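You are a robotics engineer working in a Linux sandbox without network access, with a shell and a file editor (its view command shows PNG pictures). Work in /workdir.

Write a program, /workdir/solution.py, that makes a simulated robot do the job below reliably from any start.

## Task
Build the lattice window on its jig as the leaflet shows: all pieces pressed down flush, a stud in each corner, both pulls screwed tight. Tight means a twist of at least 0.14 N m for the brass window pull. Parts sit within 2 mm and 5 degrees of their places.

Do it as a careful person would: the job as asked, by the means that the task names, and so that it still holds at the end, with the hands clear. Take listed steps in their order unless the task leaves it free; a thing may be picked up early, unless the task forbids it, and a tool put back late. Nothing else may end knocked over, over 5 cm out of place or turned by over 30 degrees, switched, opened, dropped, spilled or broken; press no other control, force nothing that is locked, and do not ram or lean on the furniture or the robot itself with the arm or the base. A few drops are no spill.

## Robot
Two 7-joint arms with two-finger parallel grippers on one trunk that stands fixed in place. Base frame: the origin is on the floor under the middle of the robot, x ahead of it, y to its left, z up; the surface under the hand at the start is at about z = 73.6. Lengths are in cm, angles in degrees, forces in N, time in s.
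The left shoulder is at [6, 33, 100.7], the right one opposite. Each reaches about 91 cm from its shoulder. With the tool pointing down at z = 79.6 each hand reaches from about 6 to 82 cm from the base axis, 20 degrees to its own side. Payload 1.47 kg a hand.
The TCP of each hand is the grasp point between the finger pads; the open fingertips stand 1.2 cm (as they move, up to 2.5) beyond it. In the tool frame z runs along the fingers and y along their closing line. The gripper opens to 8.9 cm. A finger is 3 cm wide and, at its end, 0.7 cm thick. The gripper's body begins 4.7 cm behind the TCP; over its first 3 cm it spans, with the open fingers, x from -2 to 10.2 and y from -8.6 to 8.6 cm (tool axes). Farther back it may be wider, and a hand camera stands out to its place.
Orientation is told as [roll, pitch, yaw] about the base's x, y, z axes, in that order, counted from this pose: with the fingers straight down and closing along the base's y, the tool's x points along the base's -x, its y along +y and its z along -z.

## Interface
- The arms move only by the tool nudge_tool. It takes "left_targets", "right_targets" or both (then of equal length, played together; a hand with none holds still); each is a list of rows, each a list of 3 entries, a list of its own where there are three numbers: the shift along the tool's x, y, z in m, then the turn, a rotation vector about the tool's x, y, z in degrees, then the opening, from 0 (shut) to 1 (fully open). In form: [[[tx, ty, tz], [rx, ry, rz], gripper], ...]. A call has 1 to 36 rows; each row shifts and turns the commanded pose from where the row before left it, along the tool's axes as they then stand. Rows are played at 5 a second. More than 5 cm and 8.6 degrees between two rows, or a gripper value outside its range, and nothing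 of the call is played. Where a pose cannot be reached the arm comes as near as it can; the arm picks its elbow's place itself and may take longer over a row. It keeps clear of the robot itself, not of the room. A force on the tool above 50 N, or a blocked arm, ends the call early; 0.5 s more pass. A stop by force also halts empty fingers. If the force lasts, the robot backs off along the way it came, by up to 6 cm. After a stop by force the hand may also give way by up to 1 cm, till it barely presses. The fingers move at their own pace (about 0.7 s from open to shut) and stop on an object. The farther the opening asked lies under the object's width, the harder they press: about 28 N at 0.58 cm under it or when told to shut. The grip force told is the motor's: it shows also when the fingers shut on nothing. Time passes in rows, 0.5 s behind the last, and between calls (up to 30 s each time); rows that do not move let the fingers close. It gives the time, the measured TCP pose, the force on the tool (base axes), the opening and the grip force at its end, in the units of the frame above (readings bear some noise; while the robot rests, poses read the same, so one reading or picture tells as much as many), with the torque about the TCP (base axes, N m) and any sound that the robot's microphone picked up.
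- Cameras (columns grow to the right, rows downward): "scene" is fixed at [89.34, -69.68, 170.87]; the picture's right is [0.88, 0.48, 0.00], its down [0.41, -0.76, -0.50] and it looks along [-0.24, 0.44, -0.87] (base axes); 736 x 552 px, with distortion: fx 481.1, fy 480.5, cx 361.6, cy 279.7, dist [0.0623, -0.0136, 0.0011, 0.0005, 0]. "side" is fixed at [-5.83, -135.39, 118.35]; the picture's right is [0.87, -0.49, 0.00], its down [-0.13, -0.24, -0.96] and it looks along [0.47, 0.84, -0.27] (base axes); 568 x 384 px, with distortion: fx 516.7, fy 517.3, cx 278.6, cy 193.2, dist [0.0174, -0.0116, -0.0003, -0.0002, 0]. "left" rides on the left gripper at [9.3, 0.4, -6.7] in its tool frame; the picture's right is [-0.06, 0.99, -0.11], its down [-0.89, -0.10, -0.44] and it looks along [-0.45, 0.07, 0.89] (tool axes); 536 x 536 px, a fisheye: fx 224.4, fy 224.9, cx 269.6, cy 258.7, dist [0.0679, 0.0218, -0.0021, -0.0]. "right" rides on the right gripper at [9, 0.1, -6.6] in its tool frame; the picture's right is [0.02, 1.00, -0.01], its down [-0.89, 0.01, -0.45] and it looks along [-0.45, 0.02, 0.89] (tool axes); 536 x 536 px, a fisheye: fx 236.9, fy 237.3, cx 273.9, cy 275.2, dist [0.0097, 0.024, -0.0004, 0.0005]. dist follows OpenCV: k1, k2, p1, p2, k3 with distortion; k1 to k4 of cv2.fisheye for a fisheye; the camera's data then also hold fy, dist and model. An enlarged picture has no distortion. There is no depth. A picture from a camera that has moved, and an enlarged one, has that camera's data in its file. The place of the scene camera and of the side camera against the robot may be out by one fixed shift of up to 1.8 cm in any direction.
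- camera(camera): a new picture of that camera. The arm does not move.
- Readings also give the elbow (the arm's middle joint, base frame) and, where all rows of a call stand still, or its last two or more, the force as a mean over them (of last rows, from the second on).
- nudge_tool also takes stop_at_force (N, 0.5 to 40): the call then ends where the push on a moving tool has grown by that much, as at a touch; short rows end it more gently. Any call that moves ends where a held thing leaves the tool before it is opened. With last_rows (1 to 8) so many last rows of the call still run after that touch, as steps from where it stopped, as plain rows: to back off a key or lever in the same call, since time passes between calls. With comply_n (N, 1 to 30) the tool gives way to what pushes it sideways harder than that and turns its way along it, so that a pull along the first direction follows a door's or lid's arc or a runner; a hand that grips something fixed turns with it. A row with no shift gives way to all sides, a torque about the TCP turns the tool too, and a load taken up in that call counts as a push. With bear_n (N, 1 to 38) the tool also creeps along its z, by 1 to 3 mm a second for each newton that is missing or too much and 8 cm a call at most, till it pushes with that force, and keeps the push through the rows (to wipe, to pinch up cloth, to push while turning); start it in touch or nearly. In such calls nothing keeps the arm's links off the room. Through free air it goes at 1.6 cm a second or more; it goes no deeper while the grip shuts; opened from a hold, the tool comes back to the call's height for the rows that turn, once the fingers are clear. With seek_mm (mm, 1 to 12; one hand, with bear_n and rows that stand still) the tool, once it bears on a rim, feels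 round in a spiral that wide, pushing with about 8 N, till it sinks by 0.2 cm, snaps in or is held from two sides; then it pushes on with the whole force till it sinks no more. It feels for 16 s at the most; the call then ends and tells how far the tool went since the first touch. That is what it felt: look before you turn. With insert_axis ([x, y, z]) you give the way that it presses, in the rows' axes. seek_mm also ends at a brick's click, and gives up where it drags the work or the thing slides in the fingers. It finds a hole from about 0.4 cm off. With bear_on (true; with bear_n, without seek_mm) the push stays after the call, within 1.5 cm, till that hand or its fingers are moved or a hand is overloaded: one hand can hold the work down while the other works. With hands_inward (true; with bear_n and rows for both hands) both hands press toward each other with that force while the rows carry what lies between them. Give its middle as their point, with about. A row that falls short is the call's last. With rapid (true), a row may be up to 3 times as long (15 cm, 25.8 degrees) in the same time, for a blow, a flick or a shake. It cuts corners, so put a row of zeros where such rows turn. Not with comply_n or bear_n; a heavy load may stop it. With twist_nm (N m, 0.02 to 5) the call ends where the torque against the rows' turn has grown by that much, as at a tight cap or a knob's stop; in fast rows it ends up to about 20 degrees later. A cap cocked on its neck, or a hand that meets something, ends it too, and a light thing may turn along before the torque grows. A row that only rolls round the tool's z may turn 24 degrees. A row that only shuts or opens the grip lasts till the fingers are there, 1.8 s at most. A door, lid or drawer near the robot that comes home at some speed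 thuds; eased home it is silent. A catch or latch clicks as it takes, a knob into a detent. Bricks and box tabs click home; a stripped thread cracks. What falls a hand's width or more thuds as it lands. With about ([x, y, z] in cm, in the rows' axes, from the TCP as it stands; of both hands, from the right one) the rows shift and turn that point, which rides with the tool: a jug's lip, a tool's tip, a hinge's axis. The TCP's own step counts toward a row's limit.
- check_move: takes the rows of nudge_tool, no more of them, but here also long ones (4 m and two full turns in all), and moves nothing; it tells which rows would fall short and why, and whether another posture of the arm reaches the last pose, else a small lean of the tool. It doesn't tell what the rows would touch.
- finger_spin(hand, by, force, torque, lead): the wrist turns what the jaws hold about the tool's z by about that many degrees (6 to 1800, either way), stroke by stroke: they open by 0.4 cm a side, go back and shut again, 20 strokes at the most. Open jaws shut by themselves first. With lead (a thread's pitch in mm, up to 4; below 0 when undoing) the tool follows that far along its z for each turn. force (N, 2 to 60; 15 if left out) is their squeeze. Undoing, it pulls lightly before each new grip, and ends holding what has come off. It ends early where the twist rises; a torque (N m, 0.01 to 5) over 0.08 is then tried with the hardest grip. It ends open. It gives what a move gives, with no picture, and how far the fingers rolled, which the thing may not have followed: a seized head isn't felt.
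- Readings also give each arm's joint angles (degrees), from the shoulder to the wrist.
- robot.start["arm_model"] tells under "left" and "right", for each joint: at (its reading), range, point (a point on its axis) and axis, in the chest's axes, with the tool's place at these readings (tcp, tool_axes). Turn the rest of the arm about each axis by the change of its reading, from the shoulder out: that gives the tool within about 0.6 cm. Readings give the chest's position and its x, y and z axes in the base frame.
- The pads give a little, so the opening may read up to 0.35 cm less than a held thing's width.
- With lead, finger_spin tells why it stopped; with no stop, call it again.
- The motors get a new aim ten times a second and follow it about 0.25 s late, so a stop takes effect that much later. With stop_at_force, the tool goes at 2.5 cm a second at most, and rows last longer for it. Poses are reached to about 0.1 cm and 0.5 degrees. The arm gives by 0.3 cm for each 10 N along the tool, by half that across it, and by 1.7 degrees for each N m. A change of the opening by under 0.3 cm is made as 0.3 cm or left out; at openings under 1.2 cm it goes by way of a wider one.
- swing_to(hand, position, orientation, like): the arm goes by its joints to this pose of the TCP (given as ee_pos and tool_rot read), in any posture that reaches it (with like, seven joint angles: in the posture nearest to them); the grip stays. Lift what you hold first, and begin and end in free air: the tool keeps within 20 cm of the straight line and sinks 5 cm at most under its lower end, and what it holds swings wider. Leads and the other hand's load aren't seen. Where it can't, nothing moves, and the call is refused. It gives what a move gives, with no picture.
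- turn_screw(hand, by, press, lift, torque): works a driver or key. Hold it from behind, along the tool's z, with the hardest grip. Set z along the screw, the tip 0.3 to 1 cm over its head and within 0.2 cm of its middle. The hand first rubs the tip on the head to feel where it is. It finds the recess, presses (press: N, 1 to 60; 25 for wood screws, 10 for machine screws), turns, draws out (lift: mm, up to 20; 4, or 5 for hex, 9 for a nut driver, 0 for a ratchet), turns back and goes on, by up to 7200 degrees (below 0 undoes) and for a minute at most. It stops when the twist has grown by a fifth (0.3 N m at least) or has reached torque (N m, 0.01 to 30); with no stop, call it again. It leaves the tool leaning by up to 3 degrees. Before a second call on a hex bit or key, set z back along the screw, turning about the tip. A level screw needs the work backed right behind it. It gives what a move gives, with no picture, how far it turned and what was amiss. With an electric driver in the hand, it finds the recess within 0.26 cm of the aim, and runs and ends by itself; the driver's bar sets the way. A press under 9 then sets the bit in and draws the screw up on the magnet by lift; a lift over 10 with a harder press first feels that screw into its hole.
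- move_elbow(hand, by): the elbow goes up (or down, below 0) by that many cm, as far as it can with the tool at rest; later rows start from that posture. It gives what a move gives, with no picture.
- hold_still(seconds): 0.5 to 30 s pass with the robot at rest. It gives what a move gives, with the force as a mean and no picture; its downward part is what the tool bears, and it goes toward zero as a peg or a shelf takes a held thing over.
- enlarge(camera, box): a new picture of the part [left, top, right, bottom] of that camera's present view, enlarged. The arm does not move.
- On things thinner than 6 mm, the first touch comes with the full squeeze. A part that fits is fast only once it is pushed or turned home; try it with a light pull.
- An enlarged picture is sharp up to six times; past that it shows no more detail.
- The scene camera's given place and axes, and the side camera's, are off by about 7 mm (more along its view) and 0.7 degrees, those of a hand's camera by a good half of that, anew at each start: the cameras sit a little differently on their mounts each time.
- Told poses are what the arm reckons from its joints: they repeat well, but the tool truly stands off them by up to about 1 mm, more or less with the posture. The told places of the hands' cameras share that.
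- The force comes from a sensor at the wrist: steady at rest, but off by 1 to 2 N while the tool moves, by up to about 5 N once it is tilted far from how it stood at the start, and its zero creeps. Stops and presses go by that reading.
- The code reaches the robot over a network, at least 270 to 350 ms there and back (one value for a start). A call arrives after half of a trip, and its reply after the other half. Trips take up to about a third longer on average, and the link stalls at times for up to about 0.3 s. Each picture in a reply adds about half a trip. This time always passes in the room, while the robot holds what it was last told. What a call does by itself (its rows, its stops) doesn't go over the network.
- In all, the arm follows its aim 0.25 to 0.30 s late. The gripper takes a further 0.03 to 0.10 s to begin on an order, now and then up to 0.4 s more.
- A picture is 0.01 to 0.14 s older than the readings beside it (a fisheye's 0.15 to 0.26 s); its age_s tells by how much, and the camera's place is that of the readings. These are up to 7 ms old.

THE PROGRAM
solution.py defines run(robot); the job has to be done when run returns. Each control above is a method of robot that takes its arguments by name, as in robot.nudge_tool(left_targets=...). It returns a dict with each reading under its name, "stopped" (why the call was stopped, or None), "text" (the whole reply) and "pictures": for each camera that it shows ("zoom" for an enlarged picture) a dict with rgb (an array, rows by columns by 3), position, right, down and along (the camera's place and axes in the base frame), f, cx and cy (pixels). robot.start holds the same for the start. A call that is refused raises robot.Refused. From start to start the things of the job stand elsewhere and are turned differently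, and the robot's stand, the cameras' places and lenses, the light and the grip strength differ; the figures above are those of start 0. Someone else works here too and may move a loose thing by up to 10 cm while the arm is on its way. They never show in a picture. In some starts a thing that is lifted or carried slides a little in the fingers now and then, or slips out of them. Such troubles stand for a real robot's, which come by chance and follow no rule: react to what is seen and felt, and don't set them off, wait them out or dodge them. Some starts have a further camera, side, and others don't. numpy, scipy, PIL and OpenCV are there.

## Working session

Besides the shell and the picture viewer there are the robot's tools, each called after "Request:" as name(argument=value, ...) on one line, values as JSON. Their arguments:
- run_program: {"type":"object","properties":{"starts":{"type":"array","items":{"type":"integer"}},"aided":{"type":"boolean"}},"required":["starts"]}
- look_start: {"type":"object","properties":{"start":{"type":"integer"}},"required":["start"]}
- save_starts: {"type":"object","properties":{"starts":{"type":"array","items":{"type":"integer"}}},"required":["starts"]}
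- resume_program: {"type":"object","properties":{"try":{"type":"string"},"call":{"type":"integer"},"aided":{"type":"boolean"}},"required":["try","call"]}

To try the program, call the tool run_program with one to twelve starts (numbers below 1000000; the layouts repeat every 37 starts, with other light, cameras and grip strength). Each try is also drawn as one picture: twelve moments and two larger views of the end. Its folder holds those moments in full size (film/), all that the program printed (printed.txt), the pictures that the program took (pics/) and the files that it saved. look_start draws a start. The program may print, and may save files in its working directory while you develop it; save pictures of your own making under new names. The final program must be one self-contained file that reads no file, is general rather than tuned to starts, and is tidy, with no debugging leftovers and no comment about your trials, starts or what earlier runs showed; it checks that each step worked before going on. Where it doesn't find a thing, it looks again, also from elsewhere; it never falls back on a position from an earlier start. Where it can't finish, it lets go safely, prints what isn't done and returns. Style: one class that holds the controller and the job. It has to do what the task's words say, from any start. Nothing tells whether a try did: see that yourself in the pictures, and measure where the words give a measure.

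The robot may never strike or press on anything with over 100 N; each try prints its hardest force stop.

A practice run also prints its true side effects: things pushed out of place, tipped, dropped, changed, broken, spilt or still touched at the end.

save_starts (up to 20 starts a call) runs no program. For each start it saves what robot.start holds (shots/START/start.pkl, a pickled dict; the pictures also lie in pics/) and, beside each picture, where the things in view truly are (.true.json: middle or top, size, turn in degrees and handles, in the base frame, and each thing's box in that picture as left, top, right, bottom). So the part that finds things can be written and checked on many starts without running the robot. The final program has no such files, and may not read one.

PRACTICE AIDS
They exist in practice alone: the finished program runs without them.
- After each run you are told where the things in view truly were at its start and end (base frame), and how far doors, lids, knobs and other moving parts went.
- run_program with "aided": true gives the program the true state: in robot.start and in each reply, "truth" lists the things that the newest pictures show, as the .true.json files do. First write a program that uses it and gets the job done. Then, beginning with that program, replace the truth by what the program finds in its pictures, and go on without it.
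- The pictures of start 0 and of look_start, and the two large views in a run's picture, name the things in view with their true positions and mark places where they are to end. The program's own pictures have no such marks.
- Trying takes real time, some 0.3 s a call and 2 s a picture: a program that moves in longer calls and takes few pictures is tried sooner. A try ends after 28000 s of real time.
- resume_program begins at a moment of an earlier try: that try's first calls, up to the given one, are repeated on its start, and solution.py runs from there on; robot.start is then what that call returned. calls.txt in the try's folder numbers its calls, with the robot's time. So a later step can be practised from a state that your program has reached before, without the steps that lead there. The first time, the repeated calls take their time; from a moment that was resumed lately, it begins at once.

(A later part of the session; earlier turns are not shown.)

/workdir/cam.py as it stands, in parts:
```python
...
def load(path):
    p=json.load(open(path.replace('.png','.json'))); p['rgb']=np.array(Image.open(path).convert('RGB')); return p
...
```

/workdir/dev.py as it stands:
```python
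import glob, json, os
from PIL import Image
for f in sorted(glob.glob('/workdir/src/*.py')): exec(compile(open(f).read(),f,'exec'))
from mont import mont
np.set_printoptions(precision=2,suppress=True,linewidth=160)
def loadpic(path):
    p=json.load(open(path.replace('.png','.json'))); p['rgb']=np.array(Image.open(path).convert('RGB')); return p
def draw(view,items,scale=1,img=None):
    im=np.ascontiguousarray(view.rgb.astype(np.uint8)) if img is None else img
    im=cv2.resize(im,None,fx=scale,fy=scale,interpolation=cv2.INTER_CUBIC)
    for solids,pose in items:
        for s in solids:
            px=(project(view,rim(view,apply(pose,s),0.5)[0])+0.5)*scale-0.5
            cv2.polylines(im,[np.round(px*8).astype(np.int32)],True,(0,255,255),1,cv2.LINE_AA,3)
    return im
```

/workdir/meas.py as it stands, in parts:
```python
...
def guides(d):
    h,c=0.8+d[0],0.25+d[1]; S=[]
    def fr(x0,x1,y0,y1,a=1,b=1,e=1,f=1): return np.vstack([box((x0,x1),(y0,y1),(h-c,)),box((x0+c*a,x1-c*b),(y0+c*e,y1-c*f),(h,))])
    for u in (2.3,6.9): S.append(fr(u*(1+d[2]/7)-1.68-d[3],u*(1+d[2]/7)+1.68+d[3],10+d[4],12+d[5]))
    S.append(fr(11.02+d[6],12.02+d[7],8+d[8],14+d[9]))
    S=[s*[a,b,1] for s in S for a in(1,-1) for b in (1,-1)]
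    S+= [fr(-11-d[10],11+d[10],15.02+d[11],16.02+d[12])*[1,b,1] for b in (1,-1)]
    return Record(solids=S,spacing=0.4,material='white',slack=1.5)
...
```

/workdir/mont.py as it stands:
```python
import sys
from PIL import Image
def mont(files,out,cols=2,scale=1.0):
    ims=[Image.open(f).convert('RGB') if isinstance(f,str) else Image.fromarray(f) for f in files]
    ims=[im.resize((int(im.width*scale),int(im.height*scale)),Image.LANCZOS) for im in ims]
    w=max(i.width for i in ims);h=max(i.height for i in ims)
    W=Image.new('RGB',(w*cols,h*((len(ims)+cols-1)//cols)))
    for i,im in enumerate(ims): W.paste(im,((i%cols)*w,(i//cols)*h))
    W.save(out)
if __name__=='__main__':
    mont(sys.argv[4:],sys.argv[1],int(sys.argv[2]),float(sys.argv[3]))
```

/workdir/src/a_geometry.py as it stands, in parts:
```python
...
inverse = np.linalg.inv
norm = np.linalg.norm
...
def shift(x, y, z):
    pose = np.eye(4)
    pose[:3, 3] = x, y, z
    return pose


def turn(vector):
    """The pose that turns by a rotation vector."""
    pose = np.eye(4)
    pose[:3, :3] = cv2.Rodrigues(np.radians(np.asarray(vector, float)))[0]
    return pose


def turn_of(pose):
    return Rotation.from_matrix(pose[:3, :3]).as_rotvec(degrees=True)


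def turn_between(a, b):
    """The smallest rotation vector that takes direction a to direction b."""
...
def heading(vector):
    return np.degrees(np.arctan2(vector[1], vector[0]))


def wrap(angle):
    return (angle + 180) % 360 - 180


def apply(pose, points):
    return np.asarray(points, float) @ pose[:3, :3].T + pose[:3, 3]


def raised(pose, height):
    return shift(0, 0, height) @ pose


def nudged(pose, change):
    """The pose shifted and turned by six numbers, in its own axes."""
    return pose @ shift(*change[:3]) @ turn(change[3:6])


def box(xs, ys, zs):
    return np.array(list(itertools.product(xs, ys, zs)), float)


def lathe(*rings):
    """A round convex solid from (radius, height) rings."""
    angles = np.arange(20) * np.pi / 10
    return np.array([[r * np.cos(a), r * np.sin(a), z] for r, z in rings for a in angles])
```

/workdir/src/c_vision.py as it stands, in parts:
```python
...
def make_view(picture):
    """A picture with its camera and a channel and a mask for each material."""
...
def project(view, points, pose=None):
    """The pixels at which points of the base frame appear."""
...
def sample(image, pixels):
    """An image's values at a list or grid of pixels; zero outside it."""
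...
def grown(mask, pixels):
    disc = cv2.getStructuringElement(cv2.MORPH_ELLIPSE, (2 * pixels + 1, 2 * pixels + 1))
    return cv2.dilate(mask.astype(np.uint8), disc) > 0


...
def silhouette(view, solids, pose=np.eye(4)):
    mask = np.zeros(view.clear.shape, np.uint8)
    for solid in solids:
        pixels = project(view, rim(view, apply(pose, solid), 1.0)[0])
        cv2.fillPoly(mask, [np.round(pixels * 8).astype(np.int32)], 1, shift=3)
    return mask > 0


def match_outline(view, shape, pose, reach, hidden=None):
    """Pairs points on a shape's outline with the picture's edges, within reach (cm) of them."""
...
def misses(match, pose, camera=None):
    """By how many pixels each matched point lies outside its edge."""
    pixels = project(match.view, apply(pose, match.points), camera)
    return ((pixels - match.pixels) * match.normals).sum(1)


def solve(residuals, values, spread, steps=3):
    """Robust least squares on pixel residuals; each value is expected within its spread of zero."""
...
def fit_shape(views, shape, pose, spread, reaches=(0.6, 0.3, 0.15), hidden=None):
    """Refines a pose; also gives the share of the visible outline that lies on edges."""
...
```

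View /workdir/m1.png

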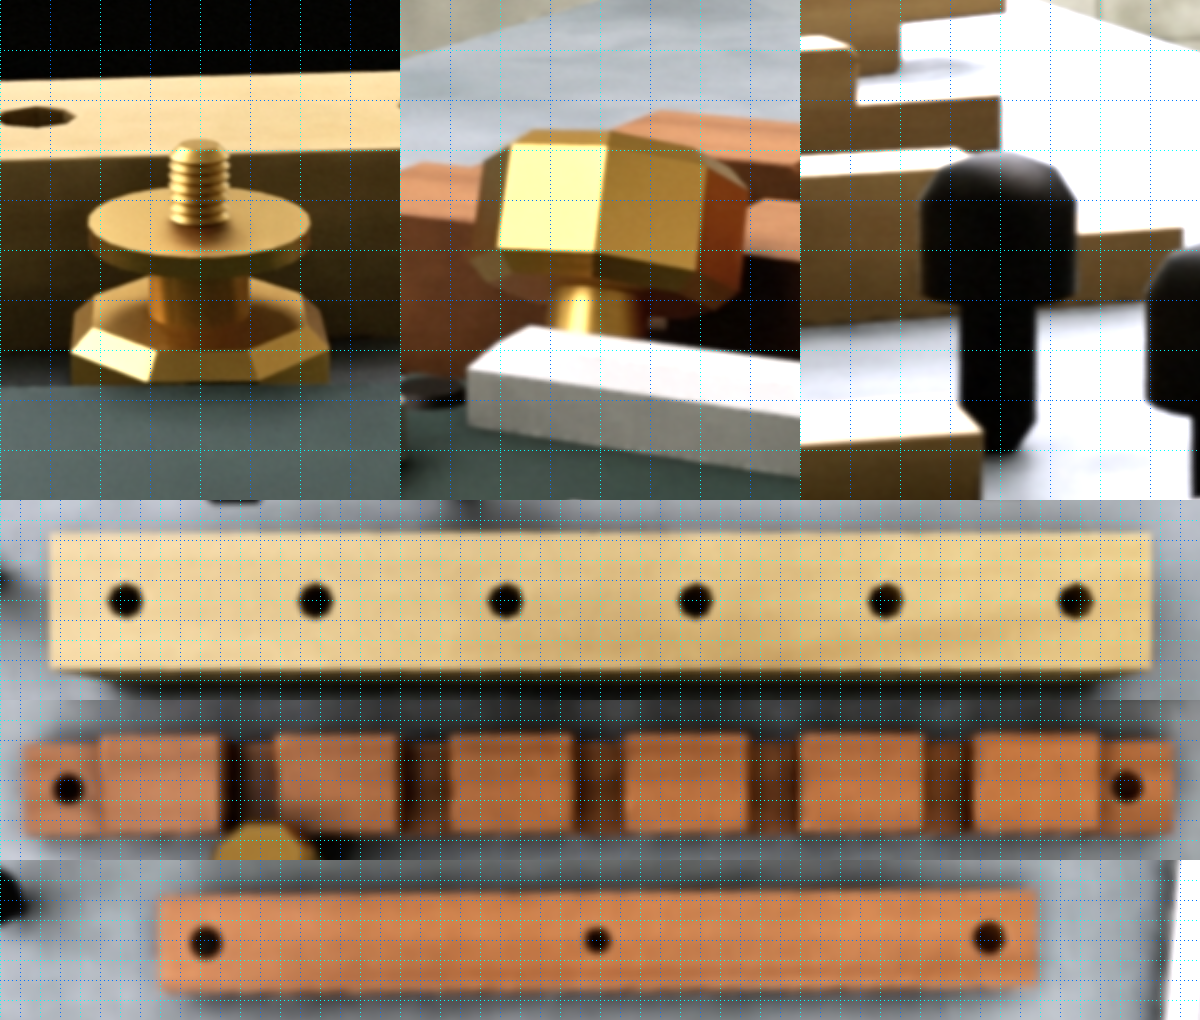

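```bash
cd /workdir
cat > src/b_models.py <<'EOF'
# ---------------------------------------------------------------- the kit

HEIGHT = 1.8                                   # of every wooden piece
BOARD = 1.2                                    # the jig's board above the table
LONG_TEETH = (-11.0, -6.6, -2.2, 2.2, 6.6, 11.0)
SHORT_TEETH = (-6.9, -2.3, 2.3, 6.9)
RACK_HOLES = [(x, 0.0, 2.2) for x in (-12.5, -7.5, -2.5, 2.5, 7.5, 12.5)]


def wooden(name, length, width, height, solids, teeth=()):
    """A wooden shape: origin under its middle, x along it, z up as it is built in."""
    return Record(name=name, length=length, width=width, height=height, solids=solids,
                  teeth=teeth, turned=False, material="warm", spacing=0.4, slack=1.5)


def piece(name, length, width):
    """A half-lapped piece; the long ones have their teeth on top, the short ones below."""
    teeth, back, crest = (LONG_TEETH, 0, HEIGHT) if length > 25 else (SHORT_TEETH, HEIGHT, 0)
    half, sides = (teeth[1] - teeth[0]) / 2 - 0.62, (-width / 2, width / 2)
    shoulder = crest + 0.2 * np.sign(back - crest)
    solids = [box((-length / 2, length / 2), sides, (back, HEIGHT / 2))]
    solids += [np.vstack([box((x - half, x + half), sides, (HEIGHT / 2, shoulder)),
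                          box((x - half + 0.2, x + half - 0.2), sides, (crest,))]) for x in teeth]
    return wooden(name, length, width, HEIGHT, solids, teeth)


def turned(name, material, width, pin, head, *sections):
    """A stud or pull: origin at the tip of its pin, z towards its head."""
    return Record(name=name, material=material, width=width, pin=pin, head=head, sections=sections,
                  height=sections[-1][-1][1], solids=[lathe(*rings) for rings in sections],
                  turned=True, spacing=0.2, slack=2.0)


def guide(xs, ys, bevelled_xs, bevelled_ys):
    """The bevelled top of one of the jig's white guides."""
    return np.vstack([box(xs, ys, (0.5,)), box(bevelled_xs, bevelled_ys, (0.8,))])


LONG_FRAME = piece("long frame piece", 30, 2.4)
LONG_BAR = piece("long lattice bar", 30, 1.2)
SHORT_FRAME = piece("short frame piece", 22, 2.4)
SHORT_BAR = piece("short lattice bar", 22, 1.2)
RACK = wooden("rack", 29, 3.6, 2.2, [box((-14.5, 14.5), (-1.8, 1.8), (0, 2.2))])
STUD = turned("stud", "dark", 1.6, 1.5, 2.0,
              [(0.22, 0), (0.39, 0.3), (0.39, 1.5)],
              [(0.79, 1.5), (0.79, 2.45), (0.58, 2.8), (0.2, 2.95)])
PULL = turned("pull", "warm", 2.5, 0.8, 2.35,
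              [(0.22, 0), (0.3, 0.1), (0.3, 0.8)], [(1.1, 0.8), (1.1, 1.0)],
              [(0.5, 1.0), (0.5, 1.6)], [(1.02, 1.6), (1.26, 1.85), (1.26, 2.85), (1.02, 3.1)])

# The jig's frame: origin on the middle of its board, x along the short pieces.
QUARTER = [guide((0.62, 3.98), (10, 12), (0.92, 3.68), (10.3, 11.7)),
           guide((5.22, 8.58), (10, 12), (5.52, 8.28), (10.3, 11.7)),
           guide((11.02, 12.02), (8, 14), (11.32, 11.72), (8.3, 13.7))]
END_GUIDE = guide((-11, 11), (15.02, 16.02), (-10.7, 10.7), (15.32, 15.72))
GUIDES = Record(solids=[solid * [a, b, 1] for solid in QUARTER for a in (1, -1) for b in (1, -1)]
                + [END_GUIDE, END_GUIDE * [1, -1, 1]], material="white", spacing=0.4, slack=1.5)

# The leaflet's steps in their order: a shape and its places in the jig's frame.
STEPS = [
    (LONG_FRAME, [shift(x, 0, 0) @ turn(90 * Z) for x in (9.8, -9.8)]),
    (LONG_BAR, [shift(x, 0, 0) @ turn(90 * Z) for x in (4.6, 0, -4.6)]),
    (SHORT_FRAME, [shift(0, y, 0) for y in (-13.8, 13.8)]),
    (SHORT_BAR, [shift(0, y, 0) for y in (-8.8, -4.4, 0, 4.4, 8.8)]),
    (STUD, [shift(x, y, HEIGHT - STUD.pin) for x in (9.8, -9.8) for y in (-13.8, 13.8)]),
    (PULL, [shift(0, y, HEIGHT - PULL.pin) for y in (-13.8, 13.8)]),
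]


# ---------------------------------------------------------------- the hand

HANDS = {"right": -1, "left": 1}
DOWN = np.diag([-1.0, 1, -1, 1])
FULL_OPENING = 8.9


def tip_depth(opening):
    """How far the fingertips stand beyond the TCP."""
    return float(np.interp(opening, [0, 1.2, 2.4, 4, 6, 8.9], [2.41, 2.5, 2.5, 2.38, 2.1, 1.2]))


def tool_pose(position, yaw, pitch=0.0):
    """Fingers down; a positive pitch leans the wrist away from the camera's side."""
    return shift(*position) @ turn(yaw * Z) @ turn(pitch * Y) @ DOWN


def hand_solids(opening):
    """The fingers, their links and the gripper's body, in the tool's frame."""
    pad, tip = opening / 2, tip_depth(opening)
    finger = [box((-1.5, 1.5), (pad, pad + 0.7), (tip - 1.1, tip)),
              box((-1.5, 1.5), (pad, pad + 1.25), (tip - 4.3, tip - 1.1)),
              np.vstack([box((-1.5, 1.5), (pad, pad + 1.5), (tip - 4.3,)),
                         box((-1.0, 1.0), (pad, 6.3 + 0.26 * opening), (-6.5, tip - 7.4))])]
    body = np.vstack([box((-2, 2), (-5.4, 5.4), (-5.7,)), box((-3.3, 3.3), (-6, 6), (-13,))])
    return [solid * [1, side, 1] for solid in finger for side in (1, -1)] + [body]


EOF
cat > src/d_finding.py <<'EOF'
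# ---------------------------------------------------------------- finding things

def plan_grid(xs, ys, z, cell):
    """Points of a level plane; rows run along x and columns along y."""
    x, y = np.meshgrid(np.arange(*xs, cell), np.arange(*ys, cell), indexing="ij")
    return np.stack([x, y, np.full_like(x, z)], -1)


def find_jig(view, height):
    """Searches a view from above for the pattern of white guides on their dark board."""
    cell, half = 0.3, 70
    x, y = view.pose[:2, 3]
    guesses = []
    for z in height + np.array([-1.5, 0, 1.5]):
        grid = plan_grid((x - 42, x + 42), (y - 48, y + 48), z + 0.6, cell)
        plan = sample(view.channels["white"], project(view, grid))
        plan = cv2.morphologyEx(plan, cv2.MORPH_TOPHAT, np.ones((11, 11)))
        plan = cv2.GaussianBlur(plan, (0, 0), 1)
        for yaw in range(-90, 90, 2):
            pattern = np.zeros((2 * half + 1,) * 2, np.float32)
            for solid in GUIDES.solids:
                corners = apply(turn(yaw * Z), solid)[:, 1::-1] / cell + half
                cv2.fillConvexPoly(pattern, cv2.convexHull(np.round(corners).astype(np.int32)), 1)
            scores = cv2.matchTemplate(plan, pattern, cv2.TM_CCOEFF)
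            _, score, _, (column, row) = cv2.minMaxLoc(scores)
            guesses.append((score, *grid[row + half, column + half, :2], z, yaw))
    _, x, y, z, yaw = max(guesses)
    return fit_shape([view], GUIDES, shift(x, y, z) @ turn(yaw * Z), [1, 1, 2, 0.5, 0.5, 3],
                     (0.8, 0.5, 0.3, 0.2))


def calibrate(views, jig, height_spread):
    """Finds the jig's pose and how a hand camera truly sits, from views of the guides."""
    values = np.zeros(11)

    def placed(values):
        return nudged(jig, [*values[6:9], 0, 0, values[9]])

    def residuals(values):
        return values[10] + np.concatenate(
            [misses(match, placed(values), nudged(match.view.told, values)) for match in matches])

    for reach in (1.0, 0.7, 0.4, 0.25, 0.15):
        for view in views:
            view.pose = nudged(view.told, values)
        matches = [match_outline(view, GUIDES, placed(values), reach) for view in views]
        values = solve(residuals, values, [0.4] * 3 + [0.5] * 3 + [2, 2, height_spread, 3, 0.3])
    share = (np.abs(residuals(values)) < 1.5).sum() / max(sum(m.sought for m in matches), 1)
    return placed(values), nudged(np.eye(4), values), share


EOF
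cat > src/f_control.py <<'EOF'
# ---------------------------------------------------------------- the robot and its job

class WindowBuilder:
    """Drives the two arms and builds the window."""

    def __init__(self, robot):
        self.robot = robot
        self.reading = robot.start
        self.aim = {hand: self.tool(hand) for hand in HANDS}
        self.opening = {hand: FULL_OPENING for hand in HANDS}
        self.lens = {hand: make_view(robot.camera(camera=hand)["pictures"][hand]) for hand in HANDS}
        self.mount = {hand: inverse(self.tool(hand)) @ self.lens[hand].told for hand in HANDS}
        self.mount_error = {hand: np.eye(4) for hand in HANDS}
        self.table = 73.6
        self.jig = None
        self.leaflet = None
        self.things = []
        self.active = None

    # ------------------------------------------------------------ moving

    def tool(self, hand):
        """The measured pose of a hand's tool."""
        pose = shift(*self.reading[hand + "_ee_pos"])
        angles = self.reading[hand + "_tool_rot"]
        pose[:3, :3] = Rotation.from_euler("xyz", angles, degrees=True).as_matrix()
        return pose @ DOWN

    def shoulder(self, hand):
        joint = self.robot.start["arm_model"][hand]["point"][0]
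        return np.add(self.robot.start["chest position"], joint)

    def bearing(self, hand, pose):
        """The direction from the shoulder to the wrist."""
        return heading(apply(pose, [0, 0, -24.7]) - self.shoulder(hand))

    def rows(self, hand, poses):
        steps = [inverse(a) @ b for a, b in zip([self.aim[hand]] + poses, poses)]
        opening = float(np.clip(self.opening[hand] / FULL_OPENING, 0, 1))
        return [[(step[:3, 3] / 100).tolist(), turn_of(step).tolist(), opening] for step in steps]

    def play(self, hand, poses, **options):
        """Moves through poses, one a row. Gives why the robot stopped early, or None."""
        for first in range(0, len(poses), 36):
            part = poses[first:first + 36]
            targets = {hand + "_targets": self.rows(hand, part)}
            self.reading = self.robot.nudge_tool(**targets, **options)
            if self.reading["stopped"]:
                self.aim[hand] = self.nearest_on_path(hand, [self.aim[hand]] + part)
                return self.reading["stopped"]
            self.aim[hand] = part[-1]
        return None

    def nearest_on_path(self, hand, poses):
        """Where the aim lies after a stop: on the rows' line, as far as the tool got."""
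        tool = self.tool(hand)
        path = [poses[0]] + [pose for a, b in zip(poses, poses[1:]) for pose in blend(a, b, 20)]
        gaps = [norm((pose - tool)[:3] * [5, 5, 5, 1]) for pose in path]
        return path[int(np.argmin(gaps))] if min(gaps) < 0.4 else tool

    def line(self, hand, goal, step=2.0, rest=0, **options):
        """A straight move, so many cm a row, then so many rows at rest."""
        change = inverse(self.aim[hand]) @ goal
        count = max(norm(change[:3, 3]) / step, norm(turn_of(change)) / min(8, 4 * step), 1)
        poses = blend(self.aim[hand], goal, int(np.ceil(count)))
        return self.play(hand, poses + [goal] * rest, **options)

    def arc(self, hand, start, goal, step):
        """Poses from start to goal that turn the wrist the way its last joint allows."""
        leans = [turn_between(-Z, pose[:3, 2]) for pose in (start, goal)]
        yaws = [heading(-(turn(-lean) @ pose)[:3, 0]) for lean, pose in zip(leans, (start, goal))]
        twists = [HANDS[hand] * self.reading[hand + "_joint angles"][6], 0]
        for index, pose in enumerate((start, goal)):
            near = self.bearing(hand, pose) + 180 + twists[index]
            yaws[index] = near + wrap(yaws[index] - near)
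        ends = [np.r_[pose[:3, 3], lean, yaw] for pose, lean, yaw in zip((start, goal), leans, yaws)]
        change = ends[1] - ends[0]
        count = max(norm(change[:3]) / step, (norm(change[3:6]) + abs(change[6])) / 8, 1)
        return [shift(*at[:3]) @ turn(at[3:6]) @ turn(at[6] * Z) @ DOWN
                for at in np.linspace(*ends, int(np.ceil(count)) + 1)[1:]]

    def travel(self, hand, goal, clearance=9.0, step=3.5):
        """Rises to a height over the table, crosses over and sinks to the goal."""
        start, floor = self.aim[hand], self.table + clearance
        over = [raised(pose, max(0, floor - pose[2, 3])) for pose in (start, goal)]
        counts = [int(np.ceil((a[2, 3] - b[2, 3]) / 2 - 1e-6)) for a, b in zip(over, (start, goal))]
        return self.play(hand, blend(start, over[0], counts[0]) + self.arc(hand, *over, step)
                         + blend(over[1], goal, counts[1]) + [goal] * 2)

    def settle(self, hand, goal):
        """Reaches a pose exactly: the arm ignores small errors, so it comes in by a clear step."""
        for _ in range(3):
            stopped = self.play(hand, [raised(goal, 0.3) @ turn(1.4 * X)] * 2 + [goal] * 3)
            error = inverse(goal) @ self.tool(hand)
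            distance, angle = norm(error[:3, 3]), norm(turn_of(error))
            log("settle", round(distance, 3), turn_of(error))
            if stopped or distance > 1 or angle > 3 or (distance < 0.06 and angle < 0.17):
                return stopped
            self.aim[hand] = self.tool(hand)
        return None

    def grip(self, hand, opening):
        """Moves the fingers and gives the opening that they reach."""
        self.opening[hand] = opening
        self.play(hand, [self.aim[hand]] * 2)
        return self.reading[hand + "_width"]

    def swing(self, hand, goal):
        """Goes by the joints, into the posture with the elbow up."""
        angles = Rotation.from_matrix((goal @ DOWN)[:3, :3]).as_euler("xyz", degrees=True)
        like = [-HANDS[hand] * self.bearing(hand, goal), 0, 0, 110, 0, 70, 0]
        try:
            self.reading = self.robot.swing_to(hand=hand, position=goal[:3, 3].tolist(),
                                               orientation=angles.tolist(), like=like)
        except self.robot.Refused:
            log("swing refused")
            return self.travel(hand, goal)
        self.aim[hand] = self.tool(hand)
        return self.reading["stopped"]

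    def park(self, hand):
        """Takes a hand out of the way, high in front of its own shoulder."""
        home = tool_pose([40, 38 * HANDS[hand], 103], 180)
        self.travel(hand, home, clearance=16, step=4.5)
        joints = self.reading[hand + "_joint angles"]
        if max(abs(joints[2]), abs(joints[4])) > 30:
            self.swing(hand, home)

    def use(self, hand):
        """One hand works at a time; the other one waits parked."""
        if self.active not in (None, hand):
            self.park(self.active)
        self.active = hand

    # ------------------------------------------------------------ looking

    def look(self, hand, at=None, half=160):
        """A view from a hand's camera: all of it, or enlarged around a point."""
        lens = self.lens[hand]
        size = lens.clear.shape[0]
        if at is None:
            view = make_view(self.robot.camera(camera=hand)["pictures"][hand])
            rows, columns = np.indices(view.clear.shape)
            view.clear = np.hypot(columns - view.lens["cx"], rows - view.lens["cy"]) < 0.485 * size
        else:
            camera = self.tool(hand) @ self.mount[hand] @ self.mount_error[hand]
            half = int(np.clip(half, 45, 175))
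            u, v = np.clip(project(lens, at, camera), half, size - half).astype(int).tolist()
            reply = self.robot.enlarge(camera=hand, box=[u - half, v - half, u + half, v + half])
            view = make_view(reply["pictures"]["zoom"])
        view.tool = view.told @ inverse(self.mount[hand])
        view.pose = view.told @ self.mount_error[hand]
        fingers = silhouette(view, hand_solids(self.reading[hand + "_width"]), view.tool)
        view.clear &= ~grown(fingers, int(2 + 0.012 * view.lens["f"]))
        keep(self, view)
        return view

    def look_down(self, hand, x, y, height=29.0, half=160):
        """A view from straight above a point, or from as near to that as the arm reaches."""
        self.use(hand)
        goal = tool_pose([x - 5.3, y, self.table + height - 9.8], 180, 25)
        while self.stretch(hand, goal) > 61:
            goal[:2, 3] += 0.02 * (self.shoulder(hand) - goal[:3, 3])[:2]
        self.travel(hand, goal, step=4.5)
        return self.look(hand, None if half is None else [x + 2, y, self.table], half)

    def stretch(self, hand, pose):
        """The distance from the shoulder to the wrist joint; the arm spans 64.7 at most."""
        x, y, z = apply(inverse(pose), self.shoulder(hand))
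        return np.hypot(np.hypot(x, y) - 7.6, z + 24.7)

    def locate_jig(self):
        """Finds the jig, and calibrates each hand's camera on it."""
        for hand, x, y in (("right", 62, -5), ("left", 62, 20), ("right", 62, -30), ("left", 50, 0)):
            view = self.look_down(hand, x, y, 31, None)
            jig, share = find_jig(view, self.table + BOARD)
            log("jig", jig[:3, 3], heading(jig[:3, 0]), share)
            if share > 0.6:
                self.jig = shift(*jig[:3, 3]) @ turn(heading(jig[:3, 0]) * Z)
                self.table = self.jig[2, 3] - BOARD
                if all(self.calibrate_hand(side) for side in HANDS):
                    return True
        return False

    def calibrate_hand(self, hand):
        """Views the guides from three sides and feels for the height of the board."""
        x, y, z = self.jig[:3, 3]
        x = min(x, 67)
        views = [self.look_down(hand, x, y, 26, None)]
        for twist in (-80, 80):
            spot = [x - 4, y + 4 * HANDS[hand], z + 13]
            yaw = self.bearing(hand, tool_pose(spot, 0)) + 180 + twist
            self.travel(hand, tool_pose(spot, yaw))
            views.append(self.look(hand))
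        self.jig, _, share = calibrate(views, self.jig, 1.0)
        if share < 0.6:
            return False
        grid = apply(self.jig, plan_grid((-12, 12), (-10, 10), 0, 0.25))
        empty = sample(views[0].masks["warm"], project(views[0], grid + 1.5 * Z)) < 0.5
        room = np.minimum(ndimage.distance_transform_edt(np.pad(empty, 1))[1:-1, 1:-1] * 0.25, 6)
        worth = room - 0.05 * norm(grid - self.shoulder(hand), axis=2)
        worth[norm(grid[..., :2] - self.shoulder(hand)[:2], axis=2) > 70] -= 10
        spot = grid[np.unravel_index(worth.argmax(), worth.shape)]
        self.opening[hand] = 1.2
        self.travel(hand, tool_pose(spot + 4.5 * Z, 180))
        if not self.line(hand, tool_pose(spot + 0.5 * Z, 180), 0.2, stop_at_force=3):
            return False
        log("touch", self.jig[2, 3], self.tool(hand)[2, 3] - tip_depth(1.2))
        self.jig[2, 3] = self.tool(hand)[2, 3] - tip_depth(1.2)
        self.table = self.jig[2, 3] - BOARD
        self.line(hand, raised(self.aim[hand], 7))
        self.opening[hand] = FULL_OPENING
        self.jig, self.mount_error[hand], share = calibrate(views, self.jig, 0.01)
        log("calibrated", hand, self.jig[:3, 3], heading(self.jig[:3, 0]), self.mount_error[hand][:3, 3], turn_of(self.mount_error[hand]), share)
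        return share > 0.6

    def survey_views(self, offset=0.0):
        """Overlapping views from above of the whole table."""
        x, y = self.jig[:2, 3] + offset
        spots = {"left": [(4, 5), (-17, 8), (-17, 32), (4, 24), (2, 44)],
                 "right": [(4, -12), (-17, -12), (-17, -36), (4, -30), (0, -50)]}
        return [self.look_down(hand, x + dx, y + dy)
                for hand in sorted(HANDS, key=lambda hand: hand != self.active)
                for dx, dy in spots[hand]]

EOF
python3 - <<'EOF'
s=open('/workdir/src/a_geometry.py').read()
s=s.replace('''def box(xs''','''def blend(start, goal, count):
    """So many evenly spaced poses after start, the last of them the goal."""
    move, twist = goal[:3, 3] - start[:3, 3], turn_of(inverse(start) @ goal)
    return [shift(*move * k / count) @ start @ turn(twist * k / count) for k in range(1, count + 1)]


def box(xs''')
open('/workdir/src/a_geometry.py','w').write(s)
EOF
cat > devhooks.py <<'EOF'


import pickle as _pk, os as _os
np.set_printoptions(precision=2, suppress=True, linewidth=200, legacy="1.25")
_B = []
_V = []
def log(*a):
    print("[%.0f]" % (_B[0].reading["clock"] if _B else 0), *[round(x, 2) if isinstance(x, float) else x for x in a])
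def keep(b, view):
    if not _B: _B.append(b)
    _V.append(dict(pose=view.pose, told=view.told, tool=view.tool, clear=np.packbits(view.clear), clock=b.reading["clock"], f=view.lens["f"], cx=view.lens["cx"],
                   jig=b.jig, table=b.table, things=[(t.shape.name, t.pose, t.place is not None) for t in b.things], err=dict(b.mount_error), leaflet=b.leaflet))
    view.index = len(_V) - 1
_run = run
def run(robot):
    try:
        _run(robot)
    except Exception:
        import traceback; print(traceback.format_exc())
    _pk.dump(_V, open("views.pkl", "wb"))
    print(" " * 1600)
EOF
cat > build.sh <<'EOF'
#!/bin/bash
# usage: build.sh [extra-main.py]  (dev build with logging)
cd /workdir; cat src/*.py $1 devhooks.py > solution.py; python3 -m py_compile solution.py
EOF
chmod +x build.sh
cat > x_survey.py <<'EOF'

def run(robot):
    b=WindowBuilder(robot)
    for h in HANDS:
        log(h, b.reading[h+'_joint angles']); b.park(h); log(h, b.reading[h+'_joint angles'], b.reading['stopped'])
    log(b.locate_jig())
    b.survey_views()
    for d in ([3,2,1],[-2,5,-3],[0,4,2]):
        g=shift(*d)@b.aim['right']; b.line('right',g); b.settle('right',g)
EOF
./build.sh x_survey.py
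```

```text
(no output)
```

Request:
run_program(starts=[6,13], aided=true)

```text
start 6: the program ran to its end; ended at 114 s after 56 calls; force stops 0; side effects: none; picture: runs/006_start6/film.png
truly, at the start (base frame, cm): long frame piece middle [61.2, -41.0, 75.1], turned 35.0 degrees; long frame piece middle [52.6, 29.9, 75.1], turned 1.0 degrees; long lattice bar middle [55.0, 37.1, 75.1], turned -4.0 degrees; long lattice bar middle [55.8, 49.9, 75.1], turned 2.0 degrees; long lattice bar middle [58.7, 42.8, 75.1], turned 3.0 degrees; short frame piece middle [49.3, 22.5, 75.1], turned -167.0 degrees; short frame piece middle [55.8, -24.3, 75.1], turned -2.0 degrees; short lattice bar middle [60.1, -57.8, 75.1], turned -7.0 degrees; short lattice bar middle [55.2, -31.4, 75.1], turned -4.0 degrees; short lattice bar middle [35.7, -23.7, 75.1], turned -83.0 degrees; short lattice bar middle [61.6, -17.4, 75.1], turned -6.0 degrees; short lattice bar middle [42.3, -34.6, 75.1], turned -75.0 degrees; iron corner stud middle [55.9, 21.6, 75.7], turned -140.0 degrees; iron corner stud middle [35.4, 18.5, 75.7], turned -22.0 degrees; iron corner stud middle [35.8, -2.3, 75.7], turned -140.0 degrees; iron corner stud middle [44.7, -4.2, 75.7], turned -70.0 degrees
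truly, at the end (base frame, cm): long frame piece middle [61.2, -41.0, 75.1], turned 35.0 degrees; long frame piece middle [52.6, 29.9, 75.1], turned 1.0 degrees; long lattice bar middle [55.0, 37.1, 75.1], turned -4.0 degrees; long lattice bar middle [55.8, 49.9, 75.1], turned 2.0 degrees; long lattice bar middle [58.7, 42.8, 75.1], turned 3.0 degrees; short frame piece middle [49.3, 22.5, 75.1], turned -167.0 degrees; short frame piece middle [55.8, -24.3, 75.1], turned -2.0 degrees; short lattice bar middle [60.1, -57.8, 75.1], turned -7.0 degrees; short lattice bar middle [55.2, -31.4, 75.1], turned -4.0 degrees; short lattice bar middle [35.7, -23.7, 75.1], turned -83.0 degrees; short lattice bar middle [61.6, -17.4, 75.1], turned -6.0 degrees; short lattice bar middle [42.3, -34.6, 75.1], turned -75.0 degrees; iron corner stud middle [55.9, 21.6, 75.7], turned -140.0 degrees; iron corner stud middle [35.4, 18.5, 75.7], turned -22.0 degrees; iron corner stud middle [35.8, -2.3, 75.7], turned -140.0 degrees; iron corner stud middle [44.7, -4.2, 75.7], turned -70.0 degrees
[0] right [77.6, -34.7, -58.0, 125.6, -29.8, 76.4, -147.5]
[0] right [26.7, -30.8, -28.0, 131.5, -14.3, 76.4, 5.4] None
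[0] left [75.9, -16.3, -49.0, 115.3, -12.6, 76.0, -148.6]
[0] left [24.1, -30.2, -26.2, 131.6, -13.2, 76.1, 4.3] None
[16] jig [58.05  1.75 75.91] 1.17 0.98
[37] touch 75.47 75.48
[38] calibrated right [58.08  1.89 75.48] 1.33 [-0.19 -0.04  0.39] [ 0.04  0.16 -0.19] 0.95
[63] touch 75.29 75.35
[65] calibrated left [57.97  1.92 75.35] 1.68 [0.12 0.16 0.22] [-0.3   0.39 -0.15] 0.98
[65] True
[102] settle 0.16 [ 0.23  0.3  -0.27]
[104] settle 0.05 [-0.1  0.1  0. ]
[107] settle 0.01 [-0.04  0.1   0.09]
[110] settle 0.03 [-0.04  0.2   0.09]
[112] settle 0.02 [ 0.06 -0.2   0.09]
[114] settle 0.07 [ 0.34 -0.1  -0.09]

start 13: the program ran to its end; ended at 120 s after 56 calls; force stops 0; side effects: none; picture: runs/006_start13/film.png
truly, at the start (base frame, cm): long frame piece middle [66.4, 35.4, 73.9], turned 2.0 degrees; long frame piece middle [60.8, 22.8, 73.9], turned 5.0 degrees; long lattice bar middle [73.5, -47.0, 73.9], turned -171.0 degrees; long lattice bar middle [72.7, -32.4, 73.9], turned 175.0 degrees; long lattice bar middle [61.9, 49.5, 73.9], turned 22.0 degrees; short frame piece middle [63.7, -56.4, 73.9], turned -23.0 degrees; short frame piece middle [58.9, 29.6, 73.9], turned -3.0 degrees; short lattice bar middle [67.4, -26.5, 73.9], turned 3.0 degrees; short lattice bar middle [66.3, -36.4, 73.9], turned -5.0 degrees; short lattice bar middle [78.2, -41.0, 73.9], turned -1.0 degrees; short lattice bar middle [66.4, 17.6, 73.9], turned 11.0 degrees; short lattice bar middle [67.9, -19.7, 73.9], turned -177.0 degrees; iron corner stud middle [46.6, -2.9, 74.5], turned -34.0 degrees; iron corner stud middle [55.0, 10.8, 74.5], turned 98.0 degrees; iron corner stud middle [48.4, 16.4, 74.5], turned 93.0 degrees; iron corner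 stud middle [50.2, -20.2, 74.5], turned -16.0 degrees
truly, at the end (base frame, cm): long frame piece middle [66.4, 35.4, 73.9], turned 2.0 degrees; long frame piece middle [60.8, 22.8, 73.9], turned 5.0 degrees; long lattice bar middle [73.5, -47.0, 73.9], turned -171.0 degrees; long lattice bar middle [72.7, -32.4, 73.9], turned 175.0 degrees; long lattice bar middle [61.9, 49.5, 73.9], turned 22.0 degrees; short frame piece middle [63.7, -56.4, 73.9], turned -23.0 degrees; short frame piece middle [58.9, 29.6, 73.9], turned -3.0 degrees; short lattice bar middle [67.4, -26.5, 73.9], turned 3.0 degrees; short lattice bar middle [66.3, -36.4, 73.9], turned -5.0 degrees; short lattice bar middle [78.2, -41.0, 73.9], turned -1.0 degrees; short lattice bar middle [66.4, 17.6, 73.9], turned 11.0 degrees; short lattice bar middle [67.9, -19.7, 73.9], turned -177.0 degrees; iron corner stud middle [46.6, -2.9, 74.5], turned -34.0 degrees; iron corner stud middle [55.0, 10.8, 74.5], turned 98.0 degrees; iron corner stud middle [48.4, 16.4, 74.5], turned 93.0 degrees; iron corner stud middle [50.2, -20.2, 74.5], turned -16.0 degrees
[0] right [65.7, -16.1, -35.6, 115.4, -9.5, 77.9, -146.8]
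[0] right [18.5, -28.7, -21.8, 131.7, -10.5, 75.6, 1.9] None
[0] left [70.4, -32.4, -39.6, 120.3, -20.0, 85.9, -143.2]
[0] left [19.3, -29.0, -22.5, 131.6, -10.8, 75.8, 2.2] None
[16] jig [69.48 -0.52 74.24] 4.58 0.99
[38] touch 74.29 74.3
[39] calibrated right [69.3  -0.82 74.3 ] 5.16 [ 0.27  0.1  -0.09] [-0.14  0.25 -0.6 ] 0.97
[66] touch 74.22 74.26
[67] calibrated left [69.18 -0.89 74.26] 4.81 [0.14 0.14 0.47] [ 0.1   0.17 -0.44] 0.98
[67] True
[104] settle 0.14 [0.06 0.2  0.09]
[106] settle 0.06 [ 0.1  0.2 -0. ]
[108] settle 0.07 [-0.07 -0.2  -0.27]
[112] settle 0.04 [ 0.14  0.   -0.09]
[116] settle 0.06 [-0.08  0.1   0.18]
[118] settle 0.07 [-0.08  0.1   0.18]
[120] settle 0.01 [ 0.33 -0.3  -0.27]
```

```bash
cd /workdir; for d in runs/*_start6 runs/*_start13; do ls $d | tr '\n' ' '; cut -c1-160 $d/printed.txt; done
```

```text
calls.txt film film.png pics printed.txt solution.py views.pkl [0] right [77.6, -34.7, -58.0, 125.6, -29.8, 76.4, -147.5]
[0] right [26.7, -30.8, -28.0, 131.5, -14.3, 76.4, 5.4] None
[0] left [75.9, -16.3, -49.0, 115.3, -12.6, 76.0, -148.6]
[0] left [24.1, -30.2, -26.2, 131.6, -13.2, 76.1, 4.3] None
[16] jig [58.05  1.75 75.91] 1.17 0.98
[37] touch 75.47 75.48
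[38] calibrated right [58.08  1.89 75.48] 1.33 [-0.19 -0.04  0.39] [ 0.04  0.16 -0.19] 0.95
[63] touch 75.29 75.35
[65] calibrated left [57.97  1.92 75.35] 1.68 [0.12 0.16 0.22] [-0.3   0.39 -0.15] 0.98
[65] True
[102] settle 0.16 [ 0.23  0.3  -0.27]
[104] settle 0.05 [-0.1  0.1  0. ]
[107] settle 0.01 [-0.04  0.1   0.09]
[110] settle 0.03 [-0.04  0.2   0.09]
[112] settle 0.02 [ 0.06 -0.2   0.09]
[114] settle 0.07 [ 0.34 -0.1  -0.09]
                                                                                                                                                                
calls.txt film film.png pics printed.txt solution.py views.pkl [0] right [65.7, -16.1, -35.6, 115.4, -9.5, 77.9, -146.8]
[0] right [18.5, -28.7, -21.8, 131.7, -10.5, 75.6, 1.9] None
[0] left [70.4, -32.4, -39.6, 120.3, -20.0, 85.9, -143.2]
[0] left [19.3, -29.0, -22.5, 131.6, -10.8, 75.8, 2.2] None
[16] jig [69.48 -0.52 74.24] 4.58 0.99
[38] touch 74.29 74.3
[39] calibrated right [69.3  -0.82 74.3 ] 5.16 [ 0.27  0.1  -0.09] [-0.14  0.25 -0.6 ] 0.97
[66] touch 74.22 74.26
[67] calibrated left [69.18 -0.89 74.26] 4.81 [0.14 0.14 0.47] [ 0.1   0.17 -0.44] 0.98
[67] True
[104] settle 0.14 [0.06 0.2  0.09]
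[106] settle 0.06 [ 0.1  0.2 -0. ]
[108] settle 0.07 [-0.07 -0.2  -0.27]
[112] settle 0.04 [ 0.14  0.   -0.09]
[116] settle 0.06 [-0.08  0.1   0.18]
[118] settle 0.07 [-0.08  0.1   0.18]
[120] settle 0.01 [ 0.33 -0.3  -0.27]
                                                                                                                                                                
```

```bash
cd /workdir; cat >> dev.py <<'EOF'
import pickle
def runviews(run,idx=None):
    V=pickle.load(open(run+'/views.pkl','rb'))
    fs=[f for f in sorted(glob.glob(run+'/pics/*.png'),key=lambda f:int(os.path.basename(f).split('_')[0])) if not os.path.basename(f).startswith('000')][-len(V):]
    out=[]
    for i in (range(len(V)) if idx is None else idx):
        d=V[i]; v=make_view(loadpic(fs[i])); assert abs(v.lens['cx']-d['cx'])<1e-6
        v.pose=d['pose']; v.tool=d['tool']; v.clear=np.unpackbits(d['clear'])[:v.clear.size].reshape(v.clear.shape)>0; v.meta=d; v.file=fs[i]; v.index=i; out.append(v)
    return out
def log(*a): print(*[round(x,2) if isinstance(x,float) else x for x in a])
def truth(start):
    seen={}
    for f in glob.glob(f'/workdir/shots/{start}/pics/*.true.json'):
        for th in json.load(open(f))['things']: seen[(th['name'],tuple(th['centre']))]=th
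    return list(seen.values())
EOF
cat > t1.py <<'EOF'
from dev import *
ims=[]
for run in ('runs/006_start6','runs/006_start13'):
    V=runviews(run)[7:17]; table=V[0].meta['table']; jig=V[0].meta['jig']
    def stack(z,f):
        g=plan_grid((28,108),(jig[1,3]-72,jig[1,3]+68),table+z,0.2); S=[]
        for v in V:
            px=project(v,g); ok=sample(v.clear,px)>0.99; s=sample(f(v),px); s[~ok]=np.nan; S.append(s)
        return np.array(S)
    import warnings; warnings.simplefilter('ignore')
    a=np.nan_to_num(np.nanmedian(stack(0.9,lambda v:v.rgb),0))
    w=np.nan_to_num(np.nanmean(stack(0.9,lambda v:v.masks['warm']),0))**3
    d=np.nan_to_num(np.nanmean(stack(2.0,lambda v:v.masks['dark']),0))**3
    l=np.nan_to_num(np.nanmin(stack(0.3,lambda v:v.channels['white']),0))
    ims+=[a.astype(np.uint8)[::-1,::-1],(np.dstack([w*255,d*255,l])).astype(np.uint8)[::-1,::-1]]
    print([round(v.level) for v in V])
    ims+=[np.hstack([cv2.resize(V[i].rgb,(350,350)) for i in p]).astype(np.uint8) for p in ((0,2),(6,9))]
mont(ims,'m1.png',2)
EOF
python3 t1.py
```

```text
[105, 107, 105, 100, 100, 111, 104, 125, 114, 125]
[175, 128, 123, 123, 107, 136, 134, 153, 127, 151]
```

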